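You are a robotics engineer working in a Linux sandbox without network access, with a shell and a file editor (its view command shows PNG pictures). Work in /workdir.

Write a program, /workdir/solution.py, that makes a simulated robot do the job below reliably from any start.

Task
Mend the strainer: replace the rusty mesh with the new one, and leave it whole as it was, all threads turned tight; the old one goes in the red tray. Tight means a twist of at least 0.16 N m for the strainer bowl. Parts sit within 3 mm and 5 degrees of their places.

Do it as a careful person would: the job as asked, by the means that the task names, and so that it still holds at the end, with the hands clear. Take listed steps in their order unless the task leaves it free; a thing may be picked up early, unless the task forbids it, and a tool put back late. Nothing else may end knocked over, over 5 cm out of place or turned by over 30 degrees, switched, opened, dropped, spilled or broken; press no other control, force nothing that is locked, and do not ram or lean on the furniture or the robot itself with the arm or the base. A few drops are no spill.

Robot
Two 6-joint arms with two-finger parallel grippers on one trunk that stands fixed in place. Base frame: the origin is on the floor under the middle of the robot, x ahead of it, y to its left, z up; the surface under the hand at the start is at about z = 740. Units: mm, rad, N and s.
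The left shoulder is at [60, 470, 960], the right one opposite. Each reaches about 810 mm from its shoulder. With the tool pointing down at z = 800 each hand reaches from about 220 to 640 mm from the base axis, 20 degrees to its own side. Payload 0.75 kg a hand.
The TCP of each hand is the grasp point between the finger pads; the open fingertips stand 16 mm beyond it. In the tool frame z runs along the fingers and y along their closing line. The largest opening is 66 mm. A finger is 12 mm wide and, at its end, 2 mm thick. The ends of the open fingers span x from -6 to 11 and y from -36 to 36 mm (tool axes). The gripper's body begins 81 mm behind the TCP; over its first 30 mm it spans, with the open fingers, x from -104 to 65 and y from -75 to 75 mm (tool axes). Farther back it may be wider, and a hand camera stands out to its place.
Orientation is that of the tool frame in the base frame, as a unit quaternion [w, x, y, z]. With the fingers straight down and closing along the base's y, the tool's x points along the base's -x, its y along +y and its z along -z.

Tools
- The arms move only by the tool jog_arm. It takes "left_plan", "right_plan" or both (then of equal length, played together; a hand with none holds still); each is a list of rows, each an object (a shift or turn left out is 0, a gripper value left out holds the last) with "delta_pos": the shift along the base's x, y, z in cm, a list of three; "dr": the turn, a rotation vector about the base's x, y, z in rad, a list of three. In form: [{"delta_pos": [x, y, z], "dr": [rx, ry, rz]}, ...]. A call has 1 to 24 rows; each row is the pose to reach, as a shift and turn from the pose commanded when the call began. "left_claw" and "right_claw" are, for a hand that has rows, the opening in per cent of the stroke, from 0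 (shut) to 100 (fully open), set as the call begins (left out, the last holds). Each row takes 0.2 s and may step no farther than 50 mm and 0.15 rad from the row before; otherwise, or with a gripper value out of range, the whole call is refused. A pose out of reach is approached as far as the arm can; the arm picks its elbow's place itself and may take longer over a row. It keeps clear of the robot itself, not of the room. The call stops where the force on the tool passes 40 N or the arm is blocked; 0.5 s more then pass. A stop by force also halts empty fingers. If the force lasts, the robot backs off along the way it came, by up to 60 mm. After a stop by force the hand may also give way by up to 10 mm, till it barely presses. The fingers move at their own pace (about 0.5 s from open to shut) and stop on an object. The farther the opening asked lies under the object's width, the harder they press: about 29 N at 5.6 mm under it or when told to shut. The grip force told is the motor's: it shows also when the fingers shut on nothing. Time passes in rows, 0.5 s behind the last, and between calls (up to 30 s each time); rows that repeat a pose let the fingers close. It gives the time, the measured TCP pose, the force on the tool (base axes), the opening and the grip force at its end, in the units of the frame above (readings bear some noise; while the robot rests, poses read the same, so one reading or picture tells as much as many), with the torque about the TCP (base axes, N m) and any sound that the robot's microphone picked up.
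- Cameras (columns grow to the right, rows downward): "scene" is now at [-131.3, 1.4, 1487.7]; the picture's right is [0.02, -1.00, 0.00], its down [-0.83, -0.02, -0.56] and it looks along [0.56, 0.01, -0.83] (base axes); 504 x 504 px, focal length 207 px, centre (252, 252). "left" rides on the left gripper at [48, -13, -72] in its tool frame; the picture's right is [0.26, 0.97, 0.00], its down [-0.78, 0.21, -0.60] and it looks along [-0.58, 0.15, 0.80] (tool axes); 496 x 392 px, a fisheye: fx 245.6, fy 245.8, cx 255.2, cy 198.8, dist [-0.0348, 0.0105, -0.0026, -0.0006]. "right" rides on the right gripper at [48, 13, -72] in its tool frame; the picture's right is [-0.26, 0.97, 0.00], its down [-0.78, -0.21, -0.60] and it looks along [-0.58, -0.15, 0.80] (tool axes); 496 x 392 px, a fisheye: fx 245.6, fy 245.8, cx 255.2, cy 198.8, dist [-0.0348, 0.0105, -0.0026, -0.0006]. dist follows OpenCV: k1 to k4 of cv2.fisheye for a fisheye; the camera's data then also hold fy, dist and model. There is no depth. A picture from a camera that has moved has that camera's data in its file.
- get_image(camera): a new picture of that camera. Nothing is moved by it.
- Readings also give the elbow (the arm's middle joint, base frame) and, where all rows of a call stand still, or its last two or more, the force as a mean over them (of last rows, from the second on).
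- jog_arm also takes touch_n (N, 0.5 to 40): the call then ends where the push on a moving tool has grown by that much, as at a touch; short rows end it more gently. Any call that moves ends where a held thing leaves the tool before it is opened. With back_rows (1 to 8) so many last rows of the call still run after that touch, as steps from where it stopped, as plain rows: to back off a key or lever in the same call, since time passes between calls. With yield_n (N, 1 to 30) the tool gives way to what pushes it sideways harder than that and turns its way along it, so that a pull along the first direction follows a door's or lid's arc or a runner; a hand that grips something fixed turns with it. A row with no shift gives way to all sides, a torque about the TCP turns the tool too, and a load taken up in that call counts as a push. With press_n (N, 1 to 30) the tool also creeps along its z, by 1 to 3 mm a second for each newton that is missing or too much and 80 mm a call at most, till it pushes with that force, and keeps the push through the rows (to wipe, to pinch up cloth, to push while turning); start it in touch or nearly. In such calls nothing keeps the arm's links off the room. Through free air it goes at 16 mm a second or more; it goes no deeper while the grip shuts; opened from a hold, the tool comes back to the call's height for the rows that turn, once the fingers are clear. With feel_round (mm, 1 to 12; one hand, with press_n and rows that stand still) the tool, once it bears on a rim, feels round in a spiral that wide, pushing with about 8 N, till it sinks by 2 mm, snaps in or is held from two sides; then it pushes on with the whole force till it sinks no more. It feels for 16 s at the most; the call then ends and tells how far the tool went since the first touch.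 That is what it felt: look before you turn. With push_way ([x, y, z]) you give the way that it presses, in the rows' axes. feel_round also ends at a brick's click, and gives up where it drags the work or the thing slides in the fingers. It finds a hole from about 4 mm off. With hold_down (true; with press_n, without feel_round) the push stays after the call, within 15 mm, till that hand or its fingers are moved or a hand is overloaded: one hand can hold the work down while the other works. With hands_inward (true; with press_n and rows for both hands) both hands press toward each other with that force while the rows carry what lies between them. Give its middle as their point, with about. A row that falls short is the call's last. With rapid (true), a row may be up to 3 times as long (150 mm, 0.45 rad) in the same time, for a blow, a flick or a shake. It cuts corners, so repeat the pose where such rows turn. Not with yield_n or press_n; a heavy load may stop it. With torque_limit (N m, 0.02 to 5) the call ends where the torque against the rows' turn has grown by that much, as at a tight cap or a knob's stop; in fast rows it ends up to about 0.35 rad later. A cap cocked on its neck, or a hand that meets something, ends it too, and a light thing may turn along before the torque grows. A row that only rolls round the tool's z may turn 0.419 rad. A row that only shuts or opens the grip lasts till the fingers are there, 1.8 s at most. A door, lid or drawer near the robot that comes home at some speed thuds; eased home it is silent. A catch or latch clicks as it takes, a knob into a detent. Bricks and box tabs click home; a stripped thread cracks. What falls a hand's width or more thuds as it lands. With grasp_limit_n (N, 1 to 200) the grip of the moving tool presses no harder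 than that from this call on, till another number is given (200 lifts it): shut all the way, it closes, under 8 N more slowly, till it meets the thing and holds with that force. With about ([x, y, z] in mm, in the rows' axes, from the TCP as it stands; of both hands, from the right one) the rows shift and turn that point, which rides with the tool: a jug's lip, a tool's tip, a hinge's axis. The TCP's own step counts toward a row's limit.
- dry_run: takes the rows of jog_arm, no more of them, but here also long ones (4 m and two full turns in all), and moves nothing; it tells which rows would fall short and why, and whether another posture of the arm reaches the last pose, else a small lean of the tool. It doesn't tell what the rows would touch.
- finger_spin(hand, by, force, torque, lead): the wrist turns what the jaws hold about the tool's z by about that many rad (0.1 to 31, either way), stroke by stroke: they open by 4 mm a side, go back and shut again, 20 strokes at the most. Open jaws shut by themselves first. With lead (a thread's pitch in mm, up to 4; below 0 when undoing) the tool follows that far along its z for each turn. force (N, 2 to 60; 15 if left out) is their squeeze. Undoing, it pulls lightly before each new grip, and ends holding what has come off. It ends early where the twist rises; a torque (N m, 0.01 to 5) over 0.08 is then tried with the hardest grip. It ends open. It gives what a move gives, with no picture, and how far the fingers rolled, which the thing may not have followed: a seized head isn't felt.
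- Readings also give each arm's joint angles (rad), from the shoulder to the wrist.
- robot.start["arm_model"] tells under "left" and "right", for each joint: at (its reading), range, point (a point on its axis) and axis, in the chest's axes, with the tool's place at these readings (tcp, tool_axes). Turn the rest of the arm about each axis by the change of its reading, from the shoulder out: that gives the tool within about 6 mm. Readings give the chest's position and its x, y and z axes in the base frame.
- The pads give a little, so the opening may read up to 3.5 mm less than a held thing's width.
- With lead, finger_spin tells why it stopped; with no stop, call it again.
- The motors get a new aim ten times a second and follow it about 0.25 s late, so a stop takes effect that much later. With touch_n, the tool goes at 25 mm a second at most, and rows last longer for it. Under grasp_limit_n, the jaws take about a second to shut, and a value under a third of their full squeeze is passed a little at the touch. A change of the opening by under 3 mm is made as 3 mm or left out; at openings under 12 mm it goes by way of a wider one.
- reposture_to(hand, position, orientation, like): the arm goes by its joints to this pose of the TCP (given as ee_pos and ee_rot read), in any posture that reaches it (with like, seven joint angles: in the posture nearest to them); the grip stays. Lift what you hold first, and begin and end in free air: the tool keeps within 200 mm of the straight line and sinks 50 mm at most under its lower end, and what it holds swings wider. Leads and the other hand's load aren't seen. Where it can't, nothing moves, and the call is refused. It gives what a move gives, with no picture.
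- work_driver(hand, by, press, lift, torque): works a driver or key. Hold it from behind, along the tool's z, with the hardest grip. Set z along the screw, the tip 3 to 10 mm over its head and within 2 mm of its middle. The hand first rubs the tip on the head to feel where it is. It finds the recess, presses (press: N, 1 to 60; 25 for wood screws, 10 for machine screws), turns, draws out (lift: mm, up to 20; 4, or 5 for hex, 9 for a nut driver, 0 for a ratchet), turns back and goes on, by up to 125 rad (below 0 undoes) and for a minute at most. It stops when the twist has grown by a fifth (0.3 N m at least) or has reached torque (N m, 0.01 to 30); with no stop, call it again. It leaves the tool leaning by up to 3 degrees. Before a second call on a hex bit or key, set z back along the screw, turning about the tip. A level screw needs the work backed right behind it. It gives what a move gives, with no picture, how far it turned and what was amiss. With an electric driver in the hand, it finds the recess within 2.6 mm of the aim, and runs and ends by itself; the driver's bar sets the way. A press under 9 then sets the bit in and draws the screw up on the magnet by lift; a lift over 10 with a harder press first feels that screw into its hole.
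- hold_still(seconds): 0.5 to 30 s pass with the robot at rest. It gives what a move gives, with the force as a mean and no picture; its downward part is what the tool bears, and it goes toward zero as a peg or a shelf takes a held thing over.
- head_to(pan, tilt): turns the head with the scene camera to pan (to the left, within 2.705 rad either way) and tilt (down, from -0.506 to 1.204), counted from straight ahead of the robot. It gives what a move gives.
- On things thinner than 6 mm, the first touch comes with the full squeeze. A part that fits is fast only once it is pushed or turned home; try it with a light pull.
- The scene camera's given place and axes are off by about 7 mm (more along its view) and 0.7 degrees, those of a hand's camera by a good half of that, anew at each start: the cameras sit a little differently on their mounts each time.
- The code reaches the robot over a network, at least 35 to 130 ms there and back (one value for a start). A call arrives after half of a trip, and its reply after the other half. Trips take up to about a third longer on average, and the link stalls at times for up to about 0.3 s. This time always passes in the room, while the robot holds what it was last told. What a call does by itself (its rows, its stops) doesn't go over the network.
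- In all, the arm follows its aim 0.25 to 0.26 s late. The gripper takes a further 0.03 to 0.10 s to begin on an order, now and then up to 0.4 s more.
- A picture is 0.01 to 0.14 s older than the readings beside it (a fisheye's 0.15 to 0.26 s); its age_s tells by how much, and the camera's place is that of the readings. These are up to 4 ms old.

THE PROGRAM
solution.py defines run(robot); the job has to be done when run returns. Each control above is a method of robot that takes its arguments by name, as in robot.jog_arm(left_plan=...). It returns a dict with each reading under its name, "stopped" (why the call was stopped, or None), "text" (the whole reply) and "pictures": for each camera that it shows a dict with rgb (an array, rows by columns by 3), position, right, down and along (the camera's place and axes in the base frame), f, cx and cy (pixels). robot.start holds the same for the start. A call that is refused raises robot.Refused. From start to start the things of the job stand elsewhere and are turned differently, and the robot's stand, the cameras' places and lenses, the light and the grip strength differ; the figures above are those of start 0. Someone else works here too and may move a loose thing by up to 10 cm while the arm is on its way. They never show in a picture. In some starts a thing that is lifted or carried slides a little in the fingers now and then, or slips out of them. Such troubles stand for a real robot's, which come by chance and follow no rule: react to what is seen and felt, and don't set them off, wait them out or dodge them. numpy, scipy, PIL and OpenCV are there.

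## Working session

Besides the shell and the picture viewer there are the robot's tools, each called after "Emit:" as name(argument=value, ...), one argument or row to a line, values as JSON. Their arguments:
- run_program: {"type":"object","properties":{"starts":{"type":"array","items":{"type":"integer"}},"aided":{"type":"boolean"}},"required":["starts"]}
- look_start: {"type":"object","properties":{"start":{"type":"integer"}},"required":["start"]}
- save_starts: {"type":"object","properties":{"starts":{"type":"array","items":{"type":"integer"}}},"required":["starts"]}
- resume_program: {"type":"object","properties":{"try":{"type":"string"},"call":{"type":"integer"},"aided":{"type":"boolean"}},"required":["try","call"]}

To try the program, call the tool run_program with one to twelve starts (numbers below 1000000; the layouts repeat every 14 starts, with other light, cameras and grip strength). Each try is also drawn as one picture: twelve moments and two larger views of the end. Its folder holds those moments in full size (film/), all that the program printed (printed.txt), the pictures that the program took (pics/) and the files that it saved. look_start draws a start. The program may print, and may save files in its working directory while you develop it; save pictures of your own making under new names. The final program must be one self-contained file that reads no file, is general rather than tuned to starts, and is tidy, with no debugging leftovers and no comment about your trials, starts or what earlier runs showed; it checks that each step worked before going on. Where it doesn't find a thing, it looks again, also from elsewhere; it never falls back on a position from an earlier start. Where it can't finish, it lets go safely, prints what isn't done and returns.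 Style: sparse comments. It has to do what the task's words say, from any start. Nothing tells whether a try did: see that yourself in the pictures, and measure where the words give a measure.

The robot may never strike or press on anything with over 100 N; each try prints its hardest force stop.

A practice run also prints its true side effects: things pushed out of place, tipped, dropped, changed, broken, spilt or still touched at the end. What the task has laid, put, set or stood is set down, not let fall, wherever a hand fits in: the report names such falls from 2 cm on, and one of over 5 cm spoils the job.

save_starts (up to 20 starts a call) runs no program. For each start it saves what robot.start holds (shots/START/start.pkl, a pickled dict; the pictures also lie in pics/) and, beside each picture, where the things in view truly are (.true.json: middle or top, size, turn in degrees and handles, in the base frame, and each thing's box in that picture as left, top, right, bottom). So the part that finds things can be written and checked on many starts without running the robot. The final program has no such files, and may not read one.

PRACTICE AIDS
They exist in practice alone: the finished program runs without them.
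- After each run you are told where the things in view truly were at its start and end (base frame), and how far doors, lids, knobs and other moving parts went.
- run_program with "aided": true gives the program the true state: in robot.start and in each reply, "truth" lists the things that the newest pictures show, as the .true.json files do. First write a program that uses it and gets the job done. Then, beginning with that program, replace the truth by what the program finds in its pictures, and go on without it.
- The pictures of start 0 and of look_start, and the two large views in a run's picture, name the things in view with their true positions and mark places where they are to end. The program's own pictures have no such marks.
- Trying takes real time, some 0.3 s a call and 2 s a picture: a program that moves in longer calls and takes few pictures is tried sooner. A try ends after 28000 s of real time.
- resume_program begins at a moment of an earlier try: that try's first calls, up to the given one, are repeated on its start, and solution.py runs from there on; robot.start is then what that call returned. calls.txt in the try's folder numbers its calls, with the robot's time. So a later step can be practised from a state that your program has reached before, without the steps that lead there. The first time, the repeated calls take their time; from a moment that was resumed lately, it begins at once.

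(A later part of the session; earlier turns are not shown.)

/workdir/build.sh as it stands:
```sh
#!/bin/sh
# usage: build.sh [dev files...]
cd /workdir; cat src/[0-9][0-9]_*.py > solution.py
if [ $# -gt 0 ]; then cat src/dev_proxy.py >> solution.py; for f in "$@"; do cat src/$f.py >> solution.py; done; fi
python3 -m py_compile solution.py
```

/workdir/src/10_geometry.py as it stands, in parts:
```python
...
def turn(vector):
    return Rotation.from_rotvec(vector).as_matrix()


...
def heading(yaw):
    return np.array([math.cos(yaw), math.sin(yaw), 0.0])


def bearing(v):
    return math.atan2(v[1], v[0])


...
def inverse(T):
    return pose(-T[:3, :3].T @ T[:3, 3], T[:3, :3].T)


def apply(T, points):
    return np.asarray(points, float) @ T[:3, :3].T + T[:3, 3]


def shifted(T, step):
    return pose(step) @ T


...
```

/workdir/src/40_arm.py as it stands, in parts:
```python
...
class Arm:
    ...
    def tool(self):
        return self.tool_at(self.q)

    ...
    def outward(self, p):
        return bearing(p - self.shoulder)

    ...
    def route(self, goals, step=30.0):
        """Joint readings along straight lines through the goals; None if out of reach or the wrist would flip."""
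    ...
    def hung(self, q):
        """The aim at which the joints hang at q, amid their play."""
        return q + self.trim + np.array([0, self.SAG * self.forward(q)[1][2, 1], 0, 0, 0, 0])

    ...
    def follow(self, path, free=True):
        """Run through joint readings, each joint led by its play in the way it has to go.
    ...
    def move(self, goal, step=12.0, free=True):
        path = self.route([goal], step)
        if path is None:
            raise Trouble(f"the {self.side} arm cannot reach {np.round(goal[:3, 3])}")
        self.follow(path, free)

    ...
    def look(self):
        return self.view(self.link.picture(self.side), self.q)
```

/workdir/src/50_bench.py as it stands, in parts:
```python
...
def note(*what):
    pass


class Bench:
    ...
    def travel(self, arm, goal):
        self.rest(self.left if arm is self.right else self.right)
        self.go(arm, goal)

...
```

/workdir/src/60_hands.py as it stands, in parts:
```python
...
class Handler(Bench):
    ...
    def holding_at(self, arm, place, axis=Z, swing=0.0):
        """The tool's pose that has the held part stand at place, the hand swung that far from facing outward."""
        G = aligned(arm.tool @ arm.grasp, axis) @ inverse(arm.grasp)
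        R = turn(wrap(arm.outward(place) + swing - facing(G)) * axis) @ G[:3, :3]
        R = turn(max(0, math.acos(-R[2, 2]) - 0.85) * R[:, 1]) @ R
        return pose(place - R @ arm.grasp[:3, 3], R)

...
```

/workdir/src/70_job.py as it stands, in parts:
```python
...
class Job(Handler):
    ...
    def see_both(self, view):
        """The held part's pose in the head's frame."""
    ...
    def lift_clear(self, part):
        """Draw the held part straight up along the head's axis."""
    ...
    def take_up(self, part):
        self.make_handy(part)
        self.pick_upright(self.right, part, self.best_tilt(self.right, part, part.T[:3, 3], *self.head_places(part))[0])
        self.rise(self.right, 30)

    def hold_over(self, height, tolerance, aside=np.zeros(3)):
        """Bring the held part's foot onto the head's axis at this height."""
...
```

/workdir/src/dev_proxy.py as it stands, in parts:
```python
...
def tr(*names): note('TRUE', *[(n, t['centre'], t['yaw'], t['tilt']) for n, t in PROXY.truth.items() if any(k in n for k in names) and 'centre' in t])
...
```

```bash
cd /workdir && cat src/20_vision.py
```

```text
# ---------------------------------------------------------------- shapes and edge fitting

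class Shape:
    """Edges and solids of a thing about its z axis.

    rims: (r, z); walls: (r, z0, z1), opaque drums; glass: clear drums;
    rings: closed polygons; boxes: (low corner, high corner), which only hide edges.
    """

    def __init__(self, rims=(), walls=(), glass=(), rings=(), boxes=()):
        self.rims, self.walls, self.glass = list(rims), list(walls), list(glass)
        self.rings, self.boxes = list(rings), list(boxes)
        lines = [self.circle(r, z) for r, z in self.rims]
        lines += [self.line(a, b) for ring in self.rings
                  for a, b in zip(ring, np.roll(ring, 1, axis=0))]
        self.fixed = lines

    @staticmethod
    def circle(r, z):
        n = max(12, int(math.pi * r))
        a = np.arange(n) * 2 * math.pi / n
        return (np.c_[r * np.cos(a), r * np.sin(a), np.full(n, z)],
                np.c_[-np.sin(a), np.cos(a), np.zeros(n)] * 2 * math.pi * r / n)

    @staticmethod
    def line(a, b):
        a, b = np.array(a, float), np.array(b, float)
        n = max(2, int(np.linalg.norm(b - a) / 3))
        return a + np.outer((np.arange(n) + 0.5) / n, b - a), np.tile((b - a) / n, (n, 1))

    def carrying(self, other, height=0.0):
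        up = height * Z
        return Shape(self.rims + [(r, z + height) for r, z in other.rims],
                     self.walls + [(r, a + height, b + height) for r, a, b in other.walls],
                     self.glass + [(r, a + height, b + height) for r, a, b in other.glass],
                     self.rings + [ring + up for ring in other.rings],
                     self.boxes + [(lo + up, hi + up) for lo, hi in other.boxes])

    def edges(self, eye):
        """Edge points that show from eye, and the step along the edge at each."""
        lines = list(self.fixed)
        for r, z0, z1 in self.walls + self.glass:
            if flat(eye) > r * 1.05:
                for side in (-1, 1):
                    foot = r * heading(bearing(eye) + side * math.acos(r / flat(eye)))
                    lines.append(self.line(foot + z0 * Z, foot + z1 * Z))
        points, steps = (np.concatenate(part) for part in zip(*lines))
        seen = ~self.hides(eye, points, -0.3)
        return points[seen], steps[seen]

    def hides(self, eye, points, margin):
        d = points - eye
        d = np.where(np.abs(d) < 1e-9, 1e-9, d)
        hidden = np.zeros(len(points), bool)
        a, b = (d[:, :2] ** 2).sum(1), d[:, :2] @ eye[:2]
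        for r, z0, z1 in self.walls:
            disc = b * b - a * (eye[:2] @ eye[:2] - (r + margin) ** 2)
            root = np.sqrt(np.maximum(disc, 0))
            u, v = (z0 - margin - eye[2]) / d[:, 2], (z1 + margin - eye[2]) / d[:, 2]
            enter = np.maximum(np.maximum((-b - root) / a, np.minimum(u, v)), 0)
            leave = np.minimum(np.minimum((-b + root) / a, np.maximum(u, v)), 1)
            hidden |= (disc > 0) & (leave > enter)
        for lo, hi in self.boxes:
            u, v = (lo - margin - eye) / d, (hi + margin - eye) / d
            enter = np.maximum(np.minimum(u, v).max(1), 0)
            hidden |= np.minimum(np.maximum(u, v).min(1), 1) > enter
        return hidden


class View:
    """A picture with its camera's pose."""

    BINS = 12

    def __init__(self, picture, T=None):
        self.lens = picture
        self.rgb = cv2.GaussianBlur(np.asarray(picture["rgb"], np.float32), (0, 0), 0.7)
        self.size = np.array(self.rgb.shape[1::-1])
        self.T = self.given(picture) if T is None else T
        self.open = np.ones(self.rgb.shape[:2], np.uint8)
        if "dist" in picture:
            v, u = np.indices(self.open.shape)
            self.open[np.hypot(u - picture["cx"], v - picture["cy"]) > 1.02 * picture["f"]] = 0
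        self.open[:3] = self.open[-3:] = self.open[:, :3] = self.open[:, -3:] = 0
        self._response, self._tints = None, {}

    @staticmethod
    def given(picture):
        u, _, v = np.linalg.svd(np.array([picture[k] for k in ("right", "down", "along")]).T)
        return pose(picture["position"], u @ v)

    def within(self, frame):
        view = copy.copy(self)
        view.T = inverse(frame) @ self.T
        return view

    def of(self, thing):
        """The view in which to look for a thing: for a mesh, with its holes filled in."""
        if thing.shape is not TUBE:
            return self
        view = copy.copy(self)
        view.rgb, view._response = cv2.morphologyEx(self.rgb, cv2.MORPH_CLOSE, np.ones((5, 5))), None
        return view

    @property
    def eye(self):
        return self.T[:3, 3]

    def stretch(self, angle):
        k, a2 = self.lens["dist"], angle * angle
        return 1 + a2 * (k[0] + a2 * (k[1] + a2 * (k[2] + a2 * k[3])))

    def project(self, points):
        q = (points - self.eye) @ self.T[:3, :3]
        if "dist" in self.lens:
            r = np.hypot(q[..., 0], q[..., 1]) + 1e-9
            angle = np.minimum(np.arctan2(r, q[..., 2]), 1.6)
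            scale = angle * self.stretch(angle) / r
        else:
            scale = 1 / np.maximum(q[..., 2], 1e-3)
        lens = self.lens
        return (q[..., :2] * scale[..., None] * [lens["f"], lens.get("fy", lens["f"])]
                + [lens["cx"], lens["cy"]])

    def ray(self, uv):
        lens = self.lens
        xy = (np.asarray(uv, float) - [lens["cx"], lens["cy"]]) / [lens["f"], lens.get("fy", lens["f"])]
        r = np.linalg.norm(xy, axis=-1, keepdims=True) + 1e-9
        angle = np.arctan(r)
        if "dist" in lens:
            for _ in range(8):
                angle = r / self.stretch(angle)
        return np.concatenate([np.sin(angle) * xy / r, np.cos(angle)], -1) @ self.T[:3, :3].T

    def on_level(self, uv, z):
        d = self.ray(uv)
        return self.eye + d * (z - self.eye[2]) / np.minimum(d[..., 2:], -1e-3)

    def pixel(self, uv):
        q = np.clip(np.rint(uv), 0, self.size - 1).astype(int)
        return q[..., 1], q[..., 0]

    def shows(self, uv):
        return self.open[self.pixel(uv)] > 0

    def colour(self, uv):
        uv = np.asarray(uv, np.float32)
        return cv2.remap(self.rgb, uv[..., 0], uv[..., 1], cv2.INTER_LINEAR,
                         borderMode=cv2.BORDER_REPLICATE)

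    def outline(self, shape, T, blockers=()):
        """Model points of the visible edges, their pixels, normals and weights."""
        points, steps = shape.edges(apply(inverse(T), self.eye))
        world = apply(T, points)
        uv = self.project(world)
        along = (self.project(apply(T, points + 0.05 * steps)) - uv) / 0.05
        seen = self.shows(uv)
        for other, at in blockers:
            back = inverse(at)
            seen &= ~other.hides(apply(back, self.eye), apply(back, world), 1.0)
        weight = np.minimum(np.linalg.norm(along, axis=1) / 4, 1.5)
        return points[seen], uv[seen], (unit(along)[:, ::-1] * [-1, 1])[seen], weight[seen]

    def crossings(self, uv, normal, span, keep=4):
        """The clearest edges across each normal: their offsets and strengths (0 to 1)."""
        s = np.arange(-span - 1.5, span + 1.6, 0.5)
        across = uv[:, None] + s[None, :, None] * normal[:, None]
        tangent = (normal[:, ::-1] * [-1, 1])[:, None]
        profile = sum(self.colour(across + k * tangent) for k in (-1.5, 0, 1.5)) / 3
        slope = np.linalg.norm(profile[:, 2:] - profile[:, :-2], axis=2)
        a, b, c = slope[:, :-2], slope[:, 1:-1], slope[:, 2:]
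        floor = 2.5 + 0.03 * profile[:, 2:-2].mean(2)
        strength = np.where((b > a) & (b >= c), b ** 3 / (b ** 3 + floor ** 3), 0)
        offset = s[2:-2] + np.clip(0.25 * (a - c) / np.minimum(a - 2 * b + c, -1e-6), -0.5, 0.5)
        best = np.argsort(-strength, axis=1)[:, :keep]
        return np.take_along_axis(offset, best, 1), np.take_along_axis(strength, best, 1)

    def response(self):
        """For each edge direction, a smooth map of how well the picture shows such an edge."""
        if self._response is None:
            gx, gy = (cv2.Sobel(self.rgb, cv2.CV_32F, dx, 1 - dx) / 8 for dx in (1, 0))
            xx, xy, yy = (cv2.GaussianBlur((a * b).sum(2), (0, 0), 0.8)
                          for a, b in ((gx, gx), (gx, gy), (gy, gy)))
            energy = xx + yy
            norm = energy + 0.5 * cv2.GaussianBlur(energy, (0, 0), 3) + (2.5 + 0.03 * self.rgb.mean(2)) ** 2
            maps = []
            for k in range(self.BINS):
                c, s = math.cos(k * 2 * math.pi / self.BINS), math.sin(k * 2 * math.pi / self.BINS)
                aligned = np.maximum(((xx - yy) * c + 2 * xy * s) / (energy + 1e-6), 0)
                maps.append(cv2.GaussianBlur(aligned ** 2 * energy / norm * self.open, (0, 0), 1.0))
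            self._response = np.array(maps)
        return self._response

    def slide(self, uv, normal, weight, shifts):
        """Edge support for an outline at each of several pixel shifts."""
        bins = np.rint(np.arctan2(normal[:, 1], normal[:, 0]) * self.BINS / math.pi).astype(int)
        rows, cols = self.pixel(uv[None] + shifts[:, None])
        return self.response()[bins % self.BINS, rows, cols] @ weight / (weight.sum() + 5)

    def tint(self, thing):
        if thing.tint not in self._tints:
            mask = (thing.tint(self.rgb) * self.open).astype(np.float32)
            self._tints[thing.tint] = cv2.GaussianBlur(mask, (0, 0), 0.6)
        return self._tints[thing.tint]

    def tinted(self, tint, marks, shifts):
        """How well the better half of the marks fall on the tint, at each pixel shift."""
        values = tint[self.pixel(self.project(marks)[None] + shifts[:, None])]
        return np.sort(values, 1)[:, len(marks) // 2:].mean(1)


class Fit:
    """score: the share of the outline that lies on edges; weakest: that share in the worst direction."""

    def __init__(self, T, score, weakest=0.0):
        self.T, self.score, self.weakest = T, score, weakest

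    @property
    def p(self):
        return self.T[:3, 3]

    @property
    def axis(self):
        return self.T[:3, 2]


def refine(view, shape, T, spread, prior=None, blockers=(), blur=3.0):
    """Draw a shape's pose onto the picture's edges.

    spread: how far the pose may stray from the prior, as three turns about the
    shape's own axes and three shifts along the world's.
    """
    prior = T if prior is None else prior
    stiff = 1 / np.asarray(spread, float) ** 2
    for sigma in [s for s in (5.0, 3.0, 2.0, 1.3, 0.9, 0.7) if s <= blur]:
        points, uv, normal, weight = view.outline(shape, T, blockers)
        if len(points) < 8:
            return Fit(T, 0.0)
        offset, strength = view.crossings(uv, normal, math.ceil(3 * sigma))
        world = apply(T, points)
        moves = [np.cross(T[:3, k], world - T[:3, 3]) for k in range(3)] + list(np.eye(3))
        J = np.stack([((view.project(world + 1e-3 * m) - uv) * normal).sum(1) / 1e-3 for m in moves], 1)
        strayed = np.r_[turn_of(prior[:3, :3].T @ T[:3, :3]), T[:3, 3] - prior[:3, 3]]
        step = np.zeros(6)
        for _ in range(4):
            like = strength * np.exp(-0.5 * ((offset - (J @ step)[:, None]) / sigma) ** 2)
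            share = like / (like.sum(1, keepdims=True) + 0.25) * weight[:, None] / (1 + sigma) ** 2
            step = np.linalg.solve(J.T @ (J * share.sum(1)[:, None]) + np.diag(stiff),
                                   J.T @ (share * offset).sum(1) - stiff * strayed)
        T = pose(T[:3, 3] + step[3:], T[:3, :3] @ turn(step[:3]))
    support = weight * (strength * np.exp(-0.5 * (offset - (J @ step)[:, None]) ** 2)).max(1)
    shares = np.linalg.solve((normal.T * weight) @ normal + 2.5 * np.eye(2), (normal.T * support) @ normal)
    return Fit(T, support.sum() / (weight.sum() + 5), np.linalg.eigvals(shares).real.min())


def pixel_grid(radius, step):
    a = np.arange(-(radius // step), radius // step + 1) * step
    grid = np.stack(np.meshgrid(a, a), -1).reshape(-1, 2)
    return grid[np.hypot(*grid.T) <= radius]


def sweep(view, thing, guesses, radius, blockers=(), tint=None, keep=4):
    """The likeliest poses within radius (mm, level) of the guesses, by sliding their outlines."""
    found = []
    for T in guesses:
        _, uv, normal, weight = view.outline(thing.shape, T, blockers)
        if len(uv) < 8:
            continue
        marks = apply(T, thing.marks)
        anchor = marks.mean(0)
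        scale = view.lens["f"] / np.linalg.norm(anchor - view.eye)
        shifts = pixel_grid(radius * scale + 2, 2 if radius * scale > 12 else 1)
        thin = slice(None, None, 1 + len(uv) // 160)
        support = view.slide(uv[thin], normal[thin], weight[thin], shifts)
        if tint is not None:
            support = support * view.tinted(tint, marks, shifts)
        for _ in range(3 if len(guesses) < 20 else 1):
            k = support.argmax()
            moved = view.on_level(view.project(anchor) + shifts[k], anchor[2]) - anchor
            found.append((support[k], shifted(T, moved)))
            support = np.where(np.hypot(*(shifts - shifts[k]).T) < 5, -1, support)
    found.sort(key=lambda f: -f[0])
    best = []
    for _, T in found:
        if len(best) < keep and all(np.linalg.norm(T[:3, 3] - B[:3, 3]) > 3
                                    or np.abs(T[:3, :3] - B[:3, :3]).max() > 0.12 for B in best):
            best.append(T)
    return best


def polish(view, thing, guesses, spread, blockers=()):
    fits = [refine(view, thing.shape, T, spread, blockers=blockers, blur=5) for T in guesses]
    if not fits:
        return Fit(np.eye(4), 0.0)
    best = max(fits, key=lambda fit: fit.score)
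    return refine(view, thing.shape, best.T, spread, blockers=blockers, blur=2)


def track(view, thing, T, radius=8.0, blockers=(), lean=0.05):
    """A thing's pose, where it is known to within about radius."""
    guesses = [shifted(T @ pose(R=turn(yaw * Z)), dz * Z)
               for yaw in thing.turns for dz in ((-10, 0, 10) if radius > 25 else (0,))]
    spread = [lean, lean, thing.spin, 10, 10, 8]
    return polish(view, thing, sweep(view, thing, guesses, radius, blockers, keep=3 + len(thing.turns)), spread, blockers)


def search(view, thing, allowed, blockers=()):
    """A thing's pose at any allowed place on the table, in any way that it can rest."""
    tint = view.tint(thing)
    pixels = np.argwhere(tint > 0.5)[:, ::-1]
    guesses = []
    for rest in thing.rests:
        anchor = apply(rest, thing.marks.mean(0))
        cells = np.unique(np.rint(view.on_level(pixels, anchor[2])[:, :2] / 40), axis=0) * 40
        guesses += [shifted(rest, np.r_[cell - anchor[:2], 0]) for cell in cells[allowed(cells)]]
    fits = [polish(view, thing, [T], [0.04, 0.04, thing.spin, 10, 10, 6] if T[2, 2] > 0.9 else
                   [0.2, 0.02, thing.spin, 10, 10, 6], blockers)
            for T in sweep(view, thing, guesses, 30, blockers, tint, keep=10)]
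    for fit in fits:
        fit.score = fit.weakest * likeness(view, thing, fit.T) * allowed(apply(fit.T, [thing.height / 2 * Z])[:, :2])[0]
    return max(fits, key=lambda fit: fit.score, default=Fit(np.eye(4), 0.0))


def likeness(view, thing, T):
    """From 0 to 1: the thing is well in view at T, has its tint, and stands out by it."""
    uv = view.project(apply(T, thing.shape.edges(apply(inverse(T), view.eye))[0]))
    hull = cv2.convexHull(uv.astype(np.float32))[:, 0]
    around = hull + 5 * unit(hull - hull.mean(0))
    outside = 0 if thing.tint is anything else view.tint(thing)[view.pixel(around)].mean()
    inside = view.tinted(view.tint(thing), apply(T, thing.marks), np.zeros((1, 2)))[0]
    return min(1, 0.3 + inside) * min(1, 1.15 - outside) * min(1, 0.25 + view.shows(uv).mean())


def blue(rgb):
    r, g, b = cv2.split(rgb)
    return (b > 1.7 * r + 5) & (b > 1.2 * g)


def red(rgb):
    r, g, b = cv2.split(rgb)
    return (r > 1.55 * g + 8) & (g < 1.3 * b + 8)


def dark(rgb):
    high = rgb.max(2)
    return high < 0.55 * np.percentile(high, 75)


def anything(rgb):
    return np.ones(rgb.shape[:2], bool)


class Ground:
    """A map of where the table is bare: the smooth, warm or green areas round things that stand on it.

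    room: each cell's distance from what is not bare; depth: from what stands at the back.
    """

    CELL, SIZE = 5.0, (136, 280)
    CORNER = np.array([170.0, -700.0, TABLE])

    def __init__(self, view, drums):
        self.points = self.CORNER + self.CELL * np.indices((*self.SIZE, 1))[..., 0].transpose(1, 2, 0)
        shade = np.log(view.colour(view.project(self.points)) + 15)
        slope = np.hypot(*(cv2.Sobel(shade, cv2.CV_32F, dx, 1 - dx) / 8 for dx in (1, 0))).max(2)
        gap = np.min([np.linalg.norm(self.points - place, axis=2) - radius for place, radius in drums], 0)
        near = (gap > 10) & (gap < 110)
        blueness = shade[..., 2] - shade[..., :2].max(2)
        light = shade.max(2)
        plain = ((slope < 0.07) & (blueness < np.percentile(blueness[near], 65) + 0.09)
                 & (light > np.percentile(light[near], 65) - 0.7) & (gap > -20))
        plain = cv2.morphologyEx(plain.astype(np.uint8), cv2.MORPH_OPEN, np.ones((3, 3)))
        count, labels = cv2.connectedComponents(plain, connectivity=4)
        wanted = np.bincount(labels[near & (plain > 0)], minlength=count) > 150
        bare = cv2.morphologyEx(wanted[labels].astype(np.uint8), cv2.MORPH_CLOSE, np.ones((7, 7)))
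        before = cv2.morphologyEx(np.maximum.accumulate(bare[::-1])[::-1].copy(), cv2.MORPH_CLOSE, np.ones((1, 41)))
        self.room = self.CELL * cv2.distanceTransform(np.pad(bare, 1), cv2.DIST_L2, 5)[1:-1, 1:-1]
        self.depth = self.CELL * cv2.distanceTransform(before, cv2.DIST_L2, 5)
        self.front = self.points[bare > 0, 0].min(initial=400)


# ---------------------------------------------------------------- the fingers in the picture

def finger_corners(width, side):
    """Tool-frame corners of a finger's outline: root, the tip's two ends, the back."""
    corners = np.array([[-23.35, 5.68, -45], [-2.06, 0, 16], [8.17, 0.14, 16], [13.02, 12.57, -10]])
    return (corners + [0, width / 2, 0]) * [1, side, 1]


def mask_fingers(view, tool, width):
    for side in (-1, 1):
        root, low, high, back = finger_corners(width, side)
        chain = [low + 1.6 * (root - low), low, high, high + 2.6 * (back - high),
                 np.array([10, side * (width / 2 + 70), -70]), low + 1.6 * (root - low)]
        border = np.concatenate([np.linspace(a, b, 8) for a, b in zip(chain, chain[1:])])
        polygon = [np.rint(view.project(apply(tool, border))).astype(np.int32)]
        cv2.fillPoly(view.open, polygon, 0)
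        cv2.polylines(view.open, polygon, True, 0, 4)


def find_mount(pictures, nominal, width):
    """The camera's true pose in the tool frame, from the outline of the fingers."""
    points, steps = [], []
    for side in (-1, 1):
        root, low, high, back = finger_corners(width, side)
        for a, b, start, end, n in ((high, low, 0.2, 0.8, 8), (low, root, 0.04, 1, 24), (back, high, 0, 0.95, 16)):
            points.append(a + np.outer(np.linspace(start, end, n), b - a))
            steps.append(np.tile(side * unit(b - a), (n, 1)))
    points, steps = np.concatenate(points), np.concatenate(steps)
    view = View(pictures[0], nominal)
    view.rgb = np.mean([View(p).rgb.max(2) for p in pictures], 0)

    def outline():
        uv = view.project(points)
        return uv, unit(view.project(points + 0.1 * steps) - uv)[:, ::-1] * [-1, 1]

    normal = outline()[1]
    a = np.arange(-12, 12.1, 1.5)
    grid = np.stack(np.meshgrid(a, a, a), -1).reshape(-1, 3)
    uv = view.project(points[None] - grid[:, None])
    contrast = np.log((view.colour(uv + 3 * normal) + 10) / (view.colour(uv - 3 * normal) + 10))
    view.T = shifted(nominal, grid[np.clip(contrast, -0.6, 0.6).mean(1).argmax()])
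    stiff = 0.5 / np.array([0.005] * 3 + [4.0] * 3) ** 2
    for span in (8, 6, 4, 3, 2, 2):
        uv, normal = outline()
        s = np.arange(-span - 0.5, span + 0.6, 0.5)
        profile = view.colour(uv[:, None] + s[None, :, None] * normal[:, None])
        rise = np.maximum(profile[:, 2:] - profile[:, :-2], 0)
        peak = (rise / (profile[:, :-2] + 10)).argmax(1)
        rise = rise ** 3 * (np.abs(np.arange(rise.shape[1]) - peak[:, None]) <= 4) + 1e-9
        offset = rise @ s[1:-1] / rise.sum(1)
        moves = [np.cross(points - view.eye, axis) for axis in np.eye(3)] + list(-np.eye(3))
        J = np.stack([((view.project(points + 1e-3 * m) - uv) * normal).sum(1) / 1e-3 for m in moves], 1)
        w = (rise.max(1) > 500) / (1 + (offset / (0.3 * span)) ** 2)
        strayed = np.r_[turn_of(view.T[:3, :3] @ nominal[:3, :3].T), view.eye - nominal[:3, 3]]
        step = np.linalg.solve(J.T @ (J * w[:, None]) + np.diag(stiff), J.T @ (w * offset) - stiff * strayed)
        view.T = pose(view.eye + step[3:], turn(step[:3]) @ view.T[:3, :3])
    return view.T, w.mean()
```

```bash
cd /workdir && ls runs/025_start1 | head -30 && awk -F'[][ ]' '$2>=294 && $2<=380' runs/025_start1/notes.txt | grep -v '\] head' | cut -c1-120 | head -90
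```

```text
calls.txt
ck_0.pkl
ck_13.pkl
ck_138.pkl
ck_173.pkl
ck_200.pkl
ck_23.pkl
ck_294.pkl
ck_4.pkl
ck_53.pkl
ck_76.pkl
film
film.png
log.pkl
notes.txt
pics
printed.txt
solution.py
[294 400s] TRUE (strainer head (493.0 -144.0 799.0) -162.0 0)
[294 400s] ===== pressing on the keeper
[297 404s] keeper [ 329.8 -100.2  740.3] [ 0.3 -0.1 57.3] 0.795 0.746
[297 404s] align [-3.3  0.4 -8.6] 1.01
[299 406s] keeper [329.7 -99.8 740.1] [ 0.6  0.8 57.3] 0.805 0.76
[299 406s] align [-1.9 -0.3 -1.9] 1.17
[301 408s] keeper [329.5 -99.9 740.2] [ 0.6  1.  57.3] 0.758 0.688
[301 408s] align [0.2 0.3 0.2] 0.305
[303 411s] gripped 16.3
[304 411s] held [ 3.6 -0.2 22.7] [-15.   -0.1 -55.3] 0.717
[308 417s] held [ 3.5 -0.2 22.9] [-14.8  -1.  -55.3] 0.719
[308 417s] rel keeper [  0.9   1.8 132.5] [ 0.1 -0.8]
[308 417s] align [-0.1 -0.8 -1.5] 1.34
[310 419s] held [ 3.4 -0.2 22.9] [-14.   -1.6 -55.5] 0.725
[310 419s] rel keeper [  0.5   1.6 123.4] [-0.9 -0.1]
[310 419s] align [-0.2 -0.4  0.6] 1.19
[312 421s] held [ 3.4 -0.2 22.9] [-13.9  -1.8 -55.6] 0.733
[312 421s] rel keeper [  0.6   1.7 118. ] [-1.  -0.3]
[314 422s] held [ 3.9 -0.2 22.7] [-16.6  -1.5 -54.8] 0.756
[314 422s] rel keeper [  0.3   1.8 118. ] [1.5 0. ]
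[316 424s] held [ 3.9 -0.2 22.7] [-16.6  -1.  -54.8] 0.764
[316 424s] rel keeper [  0.3   1.7 117.9] [1.5 0.5]
[318 426s] held [ 3.9 -0.1 22.6] [-16.3  -2.1 -54.9] 0.753
[318 426s] rel keeper [ -1.2   1.3 120.7] [ 0.2 -0.4]
[318 426s] align [1.  1.  3.3] 1.18
[320 428s] held [ 3.8 -0.1 22.7] [-15.6  -2.  -55.1] 0.782
[320 428s] rel keeper [  0.5   0.8 124. ] [-0.6  0.8]
[320 428s] align [-0.4  0.3  0. ] 0.721
[322 430s] held [ 3.8 -0.3 22.8] [-16.2   0.3 -54.9] 0.801
[322 430s] rel keeper [  0.6   1.3 117.8] [-0.3  3.2]
[324 432s] held [ 3.7 -0.5 22.9] [-16.3   1.  -54.9] 0.798
[324 432s] rel keeper [  0.6   1.  116. ] [-0.3  3.9]
[326 434s] held [ 3.8 -0.4 22.9] [-16.2   0.8 -54.9] 0.776
[326 434s] rel keeper [  0.9   1.  115.3] [-0.2  3.7]
[328 436s] held [ 3.8 -0.4 22.8] [-16.4   0.7 -54.9] 0.783
[328 436s] rel keeper [  0.8   1.1 114.5] [-0.   3.6]
[330 438s] held [ 3.9 -0.3 22.7] [-17.    0.3 -54.7] 0.712
[330 438s] rel keeper [ -1.4   2.2 123.3] [1.2 0.4]
[330 438s] align [ 0.8 -1.   0.7] 1.09
[332 440s] held [ 4.  -0.3 22.7] [-17.3  -0.  -54.6] 0.725
[332 440s] rel keeper [ -2.4   2.4 119.6] [1.3 0.1]
[334 441s] held [ 4.2 -0.1 22.4] [-17.8  -1.3 -54.4] 0.731
[334 441s] rel keeper [ -0.9   1.9 119.6] [ 1.6 -1.2]
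[336 443s] held [ 4.  -0.2 22.5] [-17.5  -1.2 -54.5] 0.729
[336 443s] rel keeper [ -0.6   1.6 117.4] [ 1.  -1.1]
[338 445s] held [ 4.  -0.2 22.6] [-17.5  -0.8 -54.5] 0.723
[338 445s] rel keeper [ -0.3   1.3 117. ] [ 0.9 -0.7]
[340 447s] held [ 4.  -0.1 22.6] [-17.1  -1.5 -54.7] 0.726
[340 447s] rel keeper [  1.3   0.9 123.5] [-0.  -0.3]
[340 447s] align [0.1 0.7 0.5] 1.01
[342 449s] held [ 4.1  0.1 22.4] [-17.1  -2.3 -54.7] 0.718
[342 449s] rel keeper [  2.7   1.8 120.3] [-0.5 -1. ]
[344 451s] held [ 4.2 -0.  22.4] [-17.7  -1.7 -54.5] 0.75
[344 451s] rel keeper [  3.7   1.6 120.2] [-0.4 -0.4]
[346 453s] held [ 4.3 -0.  22.3] [-18.   -1.9 -54.4] 0.727
[346 453s] rel keeper [  3.8   1.9 120.4] [-0.2 -0.7]
[348 455s] held [ 4.1 -0.1 22.5] [-17.1  -2.1 -54.6] 0.769
[348 455s] rel keeper [  1.2   2.9 123.3] [-0.8  0.2]
[348 455s] align [-0.6 -0.6  0.7] 0.986
[350 457s] held [ 4.1 -0.1 22.5] [-17.2  -2.  -54.6] 0.751
[350 457s] rel keeper [  1.    2.9 119.2] [-1.1  0.5]
[352 458s] held [ 4.2 -0.1 22.5] [-17.5  -1.8 -54.5] 0.747
[352 458s] rel keeper [  0.4   2.7 118.2] [-0.8  0.8]
[354 460s] held [ 4.1 -0.1 22.6] [-17.6  -1.2 -54.5] 0.745
[354 460s] rel keeper [  0.6   2.7 118.1] [-0.7  1.4]
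[356 462s] held [ 4.1 -0.  22.5] [-17.2  -2.3 -54.6] 0.769
[356 462s] rel keeper [ -0.1   0.4 123.7] [-0.2 -0.2]
[356 462s] align [0.7 0.1 0.3] 1.01
[358 464s] held [ 4.2  0.  22.4] [-17.6  -2.5 -54.5] 0.73
[358 464s] rel keeper [  1.1   1.7 119.2] [-0.1 -0.9]
[360 466s] held [ 4.3  0.  22.3] [-18.2  -2.1 -54.3] 0.714
[360 466s] rel keeper [  1.1   1.9 119.1] [ 0.4 -0.9]
[362 468s] held [ 4.4  0.  22.3] [-18.3  -2.1 -54.3] 0.723
[362 468s] rel keeper [  1.    1.9 119.2] [ 0.5 -0.9]
[362 468s] >>> While pressing on the keeper: the keeper does not go on.
[364 471s] park [390. -40. 740.] 0
[366 475s] held [ 3.7 -0.4 23.3] [-16.9   0.5 -54.7] 0.755
[368 479s] down 0 1.71
[369 480s] down 3 1.9
[370 482s] down 6 5.09
[374 486s] keeper [391.2 -38.  739.2] [ 0.7  0.5 57.3] 0.821 0.774
[379 496s] keeper [391.6 -38.3 739.3] [ 0.2  0.8 57.3] 0.816 0.754
[379 496s] align [  0.2  -1.1 -11.2] 0.868
```

```bash
cd /workdir
cat > src/x1.py <<'E'
RESUME=('025_start1',294)
def body(job):
    a=job.right; a.aim=a.hung(a.q); part=job.keeper
    job.take_up(part)
    job.travel(a, job.holding_at(a, apply(job.H, (part.clear + 20) * Z)))
    job.hold_over(part.clear + 12, 2.5)
    out=a.outward(job.H[:3,3])
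    def st(t):
        rel=inverse(job.H)@a.tool@a.grasp; O=turn((bearing(job.H[:3,0])-out)*Z); note(t,O@rel[:3,3],job.H[:3,3])
        return rel[2,3]
    for off in ((0,0),(2,0),(-2,0),(0,2),(0,-2),(2.5,2.5),(-2.5,-2.5)):
        aside=turn(out*Z)@np.array([*off,0.])
        note('---- off',off)
        job.hold_over(part.entry+4,1.3,aside)
        G=job.holding_at(a, apply(job.H,(part.entry-4.5)*Z)+aside, job.H[:3,2])
        a.move(G,3,free=False); h=st('down')
        for r in (2,3.5,5):
            if h<part.entry-2.8: break
            goals=[shifted(G,r*heading(out+k*math.pi/5)) for k in range(11)]+[G]
            a.follow(a.route(goals),free=False); h=st('circle %.1f'%r)
        job.see_both(a.look())
        job.lift_clear(part)
    tr('head')
E
./build.sh x1
```

```text
(no output)
```

Emit:
resume_program(
  try="025_start1",
  call=294,
  aided=true,
)

```text
start 1: the program crashed; ended at 507 s after 75 calls; force stops 0; side effects: wf keeper is still touched; picture: runs/028_start1/film.png
truly, at the start (base frame, mm): strainer head middle [497.0, -147.0, 799.0], turned -165.0 degrees; new mesh middle [519.0, 122.0, 774.0], turned 180.0 degrees; strainer cover middle [497.0, -147.0, 856.0], turned -165.0 degrees; scrap top [419.0, -397.0, 744.0], turned -71.0 degrees; red tray middle [419.0, -397.0, 755.0], turned -71.0 degrees; strainer board middle [500.0, 189.0, 744.0], turned -89.0 degrees
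truly, at the end (base frame, mm): strainer head middle [493.0, -144.0, 799.0], turned -162.0 degrees; new mesh middle [493.0, -144.0, 824.0], turned 143.0 degrees; mesh keeper middle [492.0, -144.0, 880.0], turned -167.0 degrees; strainer bowl middle [358.0, -251.0, 786.0], turned 32.0 degrees; strainer cover middle [578.0, -309.0, 798.0], turned 177.0 degrees; rusty mesh middle [420.0, -399.0, 770.0], turned 173.0 degrees; scrap top [420.0, -397.0, 744.0], turned -71.0 degrees; red tray middle [420.0, -397.0, 755.0], turned -71.0 degrees; leaflet middle [790.0, 1.0, 873.0], turned -89.0 degrees; strainer board middle [500.0, 189.0, 744.0], turned -89.0 degrees; purple towel middle [661.0, 469.0, 768.0], its own corners [[627.0, 508.0, 775.0], [599.0, 437.0, 803.0], [750.0, 413.0, 786.0], [752.0, 533.0, 757.0]], 19% lying open; green linen box middle [660.0, 470.0, 775.0], turned -90.0 degrees
Traceback (most recent call last):
  File "solution.py", line 1713, in run
    try: body(JOB)
         ~~~~^^^^^
  File "solution.py", line 1735, in body
    job.hold_over(part.entry+4,1.3,aside)
    ~~~~~~~~~~~~~^^^^^^^^^^^^^^^^^^^^^^^^
  File "solution.py", line 1458, in hold_over
    arm.move(goal())
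    ~~~~~~~~^^^^^^^^
  File "solution.py", line 864, in move
    raise Trouble(f"the {self.side} arm cannot reach {np.round(goal[:3, 3])}")
<run_path>.Trouble: the right arm cannot reach [ 500. -162.  884.]
```

```bash
cd /workdir && grep -v -E '\] (head|held) ' runs/028_start1/notes.txt | cut -c1-120
```

```text
[297 404s] keeper [ 329.9 -100.2  740.5] [ 1.   0.8 57.3] 0.795 0.742
[297 404s] align [ -4.3  -1.9 -17.6] 2.69
[299 406s] keeper [329.9 -99.9 740.2] [ 0.8 -0.3 57.3] 0.785 0.746
[299 406s] align [ 0.1 -0.5 -1.9] 1.02
[301 409s] keeper [330.3 -99.9 740. ] [ 0.4  0.7 57.3] 0.822 0.796
[301 409s] align [-0.1  1.7 -0.6] 0.891
[303 411s] keeper [330.  -99.8 739.9] [ 0.6  0.6 57.3] 0.768 0.733
[303 411s] align [-1.4  0.2 -0.2] 0.374
[305 412s] keeper [329.9 -99.8 740.1] [ 0.4  0.3 57.3] 0.795 0.756
[305 412s] align [ 0.4 -0.3 -0. ] 0.37
[307 414s] gripped 16.3
[312 421s] rel keeper [  0.9   2.9 132.1] [ 1.1 -1. ]
[312 421s] align [ 0.9 -2.9 -1.1] 1.53
[314 423s] rel keeper [ -0.9   0.7 127.6] [ 0.1 -0.6]
[314 423s] align [ 1.1 -0.   3.4] 0.627
[316 424s] rel keeper [  1.3   0.4 130.9] [-0.3 -0.4]
[316 424s] align [-0.8 -1.   0.1] 0.469
[316 424s] ---- off (0 0)
[318 426s] rel keeper [ -1.6  -0.1 123.2] [-0.2 -0.2]
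[318 426s] align [ 1.2  0.9 -0.2] 0.266
[320 428s] rel keeper [  0.6  -0.5 124. ] [-0. -0.]
[320 428s] align [-0.8  0.  -1. ] 0.169
[321 430s] down [  0.9  -0.4 118.7] [ 508.4 -155.1  738.9]
[322 434s] circle 2.0 [  0.   -0.1 114.7] [ 508.4 -155.1  738.9]
[323 434s] rel keeper [ -0.6   0.3 114.6] [ 1.5 -0.1]
[325 437s] ---- off (2 0)
[327 439s] rel keeper [  2.5   0.1 124.3] [-0.2  0.2]
[327 439s] align [-0.4 -0.4 -1.3] 0.392
[328 441s] down [  3.    0.  119.9] [ 508.5 -155.1  738.8]
[329 444s] circle 2.0 [  3.7   0.3 118.6] [ 508.5 -155.1  738.8]
[330 448s] circle 3.5 [  1.9  -0.2 114.7] [ 508.5 -155.1  738.8]
[331 448s] rel keeper [ -0.2  -0.2 114.3] [13.5  1.8]
[333 451s] ---- off (-2 0)
[335 454s] rel keeper [ -3.4   2.2 120.9] [-1.4  0.3]
[335 454s] align [ 2.4 -1.   2.1] 1.47
[337 456s] rel keeper [ -1.7   0.4 123.6] [-0. -0.]
[337 456s] align [-0.  -0.5 -0.6] 0.138
[338 458s] down [ -1.1   0.  118.7] [ 508.5 -154.8  739.6]
[339 461s] circle 2.0 [ -0.6   0.2 116. ] [ 508.5 -154.8  739.6]
[340 461s] rel keeper [ -0.3   0.3 115.1] [-0.2  0.4]
[342 465s] ---- off (0 2)
[344 467s] rel keeper [ -1.6   0.1 124.2] [-0.6  0.2]
[344 467s] align [ 0.2  2.5 -1.2] 0.611
[346 468s] rel keeper [  0.6   2.8 122.8] [-0.3 -0.7]
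[346 468s] align [-0.1 -1.   0.2] 0.767
[347 470s] down [  1.    1.7 118.1] [ 508.8 -155.6  740.3]
[348 474s] circle 2.0 [  0.4   0.8 114.1] [ 508.8 -155.6  740.3]
[349 474s] rel keeper [  0.6   0.5 113.7] [1.1 0.5]
[351 477s] ---- off (0 -2)
[353 479s] rel keeper [ -1.1  -1.2 124.1] [-0.4  0. ]
[353 479s] align [ 1.3 -0.  -1.1] 0.389
[355 481s] rel keeper [ -0.4  -1.4 123.1] [-0.4 -0.3]
[355 481s] align [ 0.7 -0.3 -0.1] 0.518
[356 482s] down [  1.5  -1.1 119. ] [ 508.2 -154.7  739.8]
[357 486s] circle 2.0 [  0.8  -0.  114.3] [ 508.2 -154.7  739.8]
[358 486s] rel keeper [  0.4  -0.1 114.1] [2.5 0.1]
[360 489s] ---- off (2.5 2.5)
[362 491s] rel keeper [  3.5   2.6 122.8] [-0.  -0.3]
[362 491s] align [-0.8 -0.7  0.2] 0.317
[363 493s] down [  4.5   2.  119.4] [ 508.6 -155.3  740.1]
[364 496s] circle 2.0 [  6.1   2.  119.4] [ 508.6 -155.3  740.1]
[365 500s] circle 3.5 [  5.6   2.1 119.3] [ 508.6 -155.3  740.1]
[366 504s] circle 5.0 [  3.8   0.3 116.5] [ 508.6 -155.3  740.1]
[367 504s] rel keeper [  0.9   0.2 117.1] [13.9  0.3]
[369 507s] ---- off (-2.5 -2.5)
```

```bash
cd /workdir && for r in 024_start5 025_start7 025_start0 025_start1; do echo "== $r"; grep -E '=====|rel |>>>|!!' runs/$r/notes.txt | awk '/putting on the new mesh/{p=1} /pressing on the keeper/{p=0} /screwing on/{p=1} p' | cut -c1-100; done | head -130
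```

```text
== 024_start5
== 025_start7
[208 327s] ===== putting on the new mesh
[222 346s] rel new mesh [  3.1   4.7 136.2] [0.3 0.5]
[224 348s] rel new mesh [  4.4   2.  127.7] [-2.   1.4]
[226 351s] rel new mesh [  0.6   3.5 135. ] [-0.6  0.9]
[228 352s] rel new mesh [  0.1   2.1 133.5] [-0.3  1. ]
[230 356s] rel new mesh [-0.5  1.8 74.5] [2.  0.8]
[232 358s] rel new mesh [-0.5  1.  68.9] [1.  1.1]
[234 360s] rel new mesh [-0.1  0.8 70.7] [0.7 0.9]
[236 361s] rel new mesh [-0.4  1.8 72.4] [0.7 0.8]
[238 364s] rel new mesh [ 2.3  1.8 70. ] [0.2 0.6]
[240 366s] rel new mesh [-0.3  1.4 66.3] [1.7 0.4]
[242 367s] rel new mesh [ 0.4  1.3 65.9] [2.  0.4]
[244 369s] rel new mesh [ 0.2  1.4 64.4] [2.2 0.1]
[246 371s] rel new mesh [ 0.2  1.3 63.6] [2.2 0. ]
[248 373s] rel new mesh [ 0.5  1.8 74.5] [0.6 0.8]
[250 376s] rel new mesh [ 2.   1.2 69. ] [0.9 0.7]
[252 378s] rel new mesh [-0.4  0.9 64.9] [2.7 0.5]
[254 380s] rel new mesh [ 0.2  1.1 64.5] [2.2 0.5]
[256 382s] rel new mesh [-0.8  1.4 62.6] [2.5 0.4]
[258 383s] rel new mesh [-0.5  1.2 62.2] [3.1 0.4]
[260 385s] rel new mesh [ 0.8  0.9 59.8] [1.2 0.7]
[519 680s] ===== screwing on the bowl
[535 701s] rel bowl [  1.2   3.2 145.9] [0.  1.1]
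[537 702s] rel bowl [ -1.3   1.6 137.2] [0.7 0.7]
[539 705s] rel bowl [ -2.6   1.  135.9] [-0.6  1.1]
[541 707s] rel bowl [ -0.9   5.4 142.1] [-0.4  0.8]
[543 710s] rel bowl [ 3.   2.5 68.9] [0.3 0.1]
[545 712s] rel bowl [-0.8  0.2 69.7] [1.3 1.2]
[547 714s] rel bowl [-0.3  0.2 62.9] [0.5 0.3]
[549 716s] rel bowl [-0.8  1.4 65.9] [0.4 0.2]
[644 826s] ===== pressing on the cover
[662 847s] rel cover [ -3.3  -0.8 163.8] [0.4 0.3]
[664 849s] rel cover [  1.2   1.8 166.1] [-0.2  0.6]
[666 851s] rel cover [  0.1   2.6 162. ] [0.3 0.8]
[668 853s] rel cover [-13.2   3.1 133.4] [0.4 1. ]
[670 856s] rel cover [ -3.8   0.1 140.4] [1.1 0.6]
[672 858s] rel cover [ -2.9   1.3 138.9] [1.6 0.2]
[674 860s] rel cover [ -3.6   1.  138.6] [ 2.  -0.4]
[676 862s] rel cover [ -4.4   1.1 137. ] [ 4.7 -0.8]
[678 865s] rel cover [ -4.6   1.2 136.3] [ 7.6 -1.3]
[680 867s] rel cover [ -3.9   1.5 134.8] [ 9.8 -1.4]
[682 869s] rel cover [  8.1  -0.8 137.8] [1.8 0. ]
[684 872s] rel cover [  1.    0.8 131.9] [0.3 0.5]
[686 873s] rel cover [ -0.3   1.  134. ] [-1.   0.6]
[688 875s] rel cover [ -0.5   0.5 138.4] [-0.4  0.5]
[690 878s] rel cover [  1.6  -0.1 127.6] [-0.5  0.8]
[692 880s] rel cover [  2.   -0.1 127. ] [-0.5  0.9]
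[694 882s] rel cover [  0.9  -0.2 124.9] [-0.6  0.8]
[696 886s] rel cover [-3.9 -0.  57.6] [1.  0.8]
[701 892s] !! {'heard': 'snap'}
[705 896s] ===== checking the work
[712 908s] ===== end
== 025_start0
[277 432s] ===== putting on the new mesh
[291 452s] rel new mesh [ -0.1   3.3 134.6] [0.2 0.5]
[293 453s] rel new mesh [ -0.6   2.4 131.6] [-0.   0.4]
[295 456s] rel new mesh [-0.3  0.9 74.2] [0.1 0.7]
[297 457s] rel new mesh [-0.5  0.9 65.8] [0.3 0.4]
[299 459s] rel new mesh [ 0.2 -0.  64.3] [-0.2  0.8]
[301 461s] rel new mesh [-0.6  0.2 62.3] [-0.1  0.9]
[303 462s] rel new mesh [ 1.1  0.2 59. ] [-0.7  1. ]
[305 464s] rel new mesh [ 1.2  0.4 58.5] [-0.3  0.6]
[341 505s] ===== screwing on the bowl
[353 524s] rel bowl [  1.6   0.  143.2] [-0.2  1. ]
[355 526s] rel bowl [  1.6   1.9 140. ] [0.4 0.6]
[357 529s] rel bowl [ 1.7  1.7 71.9] [0.5 0.5]
[359 531s] rel bowl [-0.2  1.7 69.5] [0.6 0.5]
[361 533s] rel bowl [-1.   0.5 66.4] [1.4 0.6]
[363 535s] rel bowl [-0.9  0.7 65.4] [0.4 0.1]
[365 536s] rel bowl [-0.8  0.7 65.3] [0.4 0.1]
[452 634s] ===== pressing on the cover
[468 653s] rel cover [ -0.    1.4 165.3] [ 0.  -0.4]
[470 655s] rel cover [  0.5   1.6 138.6] [0.5 0.5]
[472 657s] rel cover [  1.    2.  130.9] [0.5 0.5]
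[474 659s] rel cover [  1.    2.1 129.6] [0.5 0.6]
[476 660s] rel cover [  0.2   1.8 126.3] [0.7 0.8]
[478 662s] rel cover [  1.    1.7 125.2] [0.5 0.7]
[480 666s] rel cover [ 0.3  0.5 59.8] [0.5 1.1]
[484 671s] !! {'heard': 'snap'}
[488 675s] ===== checking the work
[495 686s] ===== end
== 025_start1
[200 304s] ===== putting on the new mesh
[214 322s] rel new mesh [  0.1   3.4 136.1] [0.3 0.7]
[216 324s] rel new mesh [  3.8   0.6 129.8] [-1.6  1. ]
[218 326s] rel new mesh [  1.2   0.5 131.7] [0.1 0.4]
[220 328s] rel new mesh [-1.7  1.5 73.6] [ 2.2 -0. ]
[222 330s] rel new mesh [-0.3  1.6 69.5] [1.  0.6]
[224 332s] rel new mesh [-0.1  1.  71.6] [1.  0.8]
[226 334s] rel new mesh [ 0.8  1.3 68.2] [0.7 0.8]
[228 336s] rel new mesh [ 0.7  1.2 66.5] [0.6 0.8]
[230 338s] rel new mesh [ 0.6  1.3 65.4] [0.4 0.9]
[232 339s] rel new mesh [ 0.7  1.3 65.1] [0.4 0.8]
[234 342s] rel new mesh [ 0.5  1.2 71.3] [0.8 0.9]
[236 344s] rel new mesh [ 1.8  1.2 69. ] [0.7 0.9]
[238 346s] rel new mesh [ 1.7  1.2 69.1] [0.8 0.7]
[240 347s] rel new mesh [ 0.3  1.1 65.8] [1.3 0.7]
[242 349s] rel new mesh [ 0.8  1.3 65.8] [1.1 0.8]
[244 351s] rel new mesh [-0.7  0.4 73.1] [1.3 1. ]
[246 353s] rel new mesh [ 0.5  0.5 68.6] [0.8 1.1]
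[248 355s] rel new mesh [-0.3  1.7 66.4] [0.3 1.2]
[250 356s] rel new mesh [ 0.1  1.6 65.8] [0.3 1.2]
[252 358s] rel new mesh [-0.9  1.6 64.4] [0.3 1. ]
[254 360s] rel new mesh [ 0.9  1.3 64. ] [-0.   1.2]
[256 362s] rel new mesh [ 2.1  1.3 73.8] [0.7 1.2]
[258 364s] rel new mesh [ 2.8  1.5 69.7] [1.1 1.2]
[260 366s] rel new mesh [ 2.2  1.3 68.8] [1.6 1.1]
[262 368s] rel new mesh [ 2.1  1.3 68.8] [1.8 1.1]
[264 370s] rel new mesh [ 0.4  3.  74. ] [1.1 1. ]
[266 372s] rel new mesh [ 1.8  3.  69.7] [0.7 1. ]
[268 374s] rel new mesh [ 0.6  1.4 67.6] [1.9 0.9]
[270 375s] rel new mesh [ 0.7  1.1 66.8] [2.4 1.2]
[272 377s] rel new mesh [ 3.6 -0.6 76.5] [-12.2   3.9]
[274 380s] rel new mesh [ 0.9  0.9 76.7] [-1.2  0.8]
[276 382s] rel new mesh [-2.1  1.7 73.7] [13.  -2.1]
[278 384s] rel new mesh [ 1.7 -0.4 69.6] [0.8 0.4]
[280 386s] rel new mesh [-0.4 -0.  67. ] [2.7 0.1]
[282 388s] rel new mesh [ 0.5  1.  66.3] [ 3.3 -0.7]
[284 390s] rel new mesh [ 0.   0.4 64.6] [ 2.8 -0.7]
[286 392s] rel new mesh [-1.3  0.4 63. ] [ 2.9 -0.3]
[288 393s] rel new mesh [-0.6  0.7 61.8] [ 3.7 -0.7]
[290 395s] rel new mesh [ 0.2  0.8 60. ] [ 3.9 -0.9]grep: runs/024_start5/notes.txt: No such file or directory
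```

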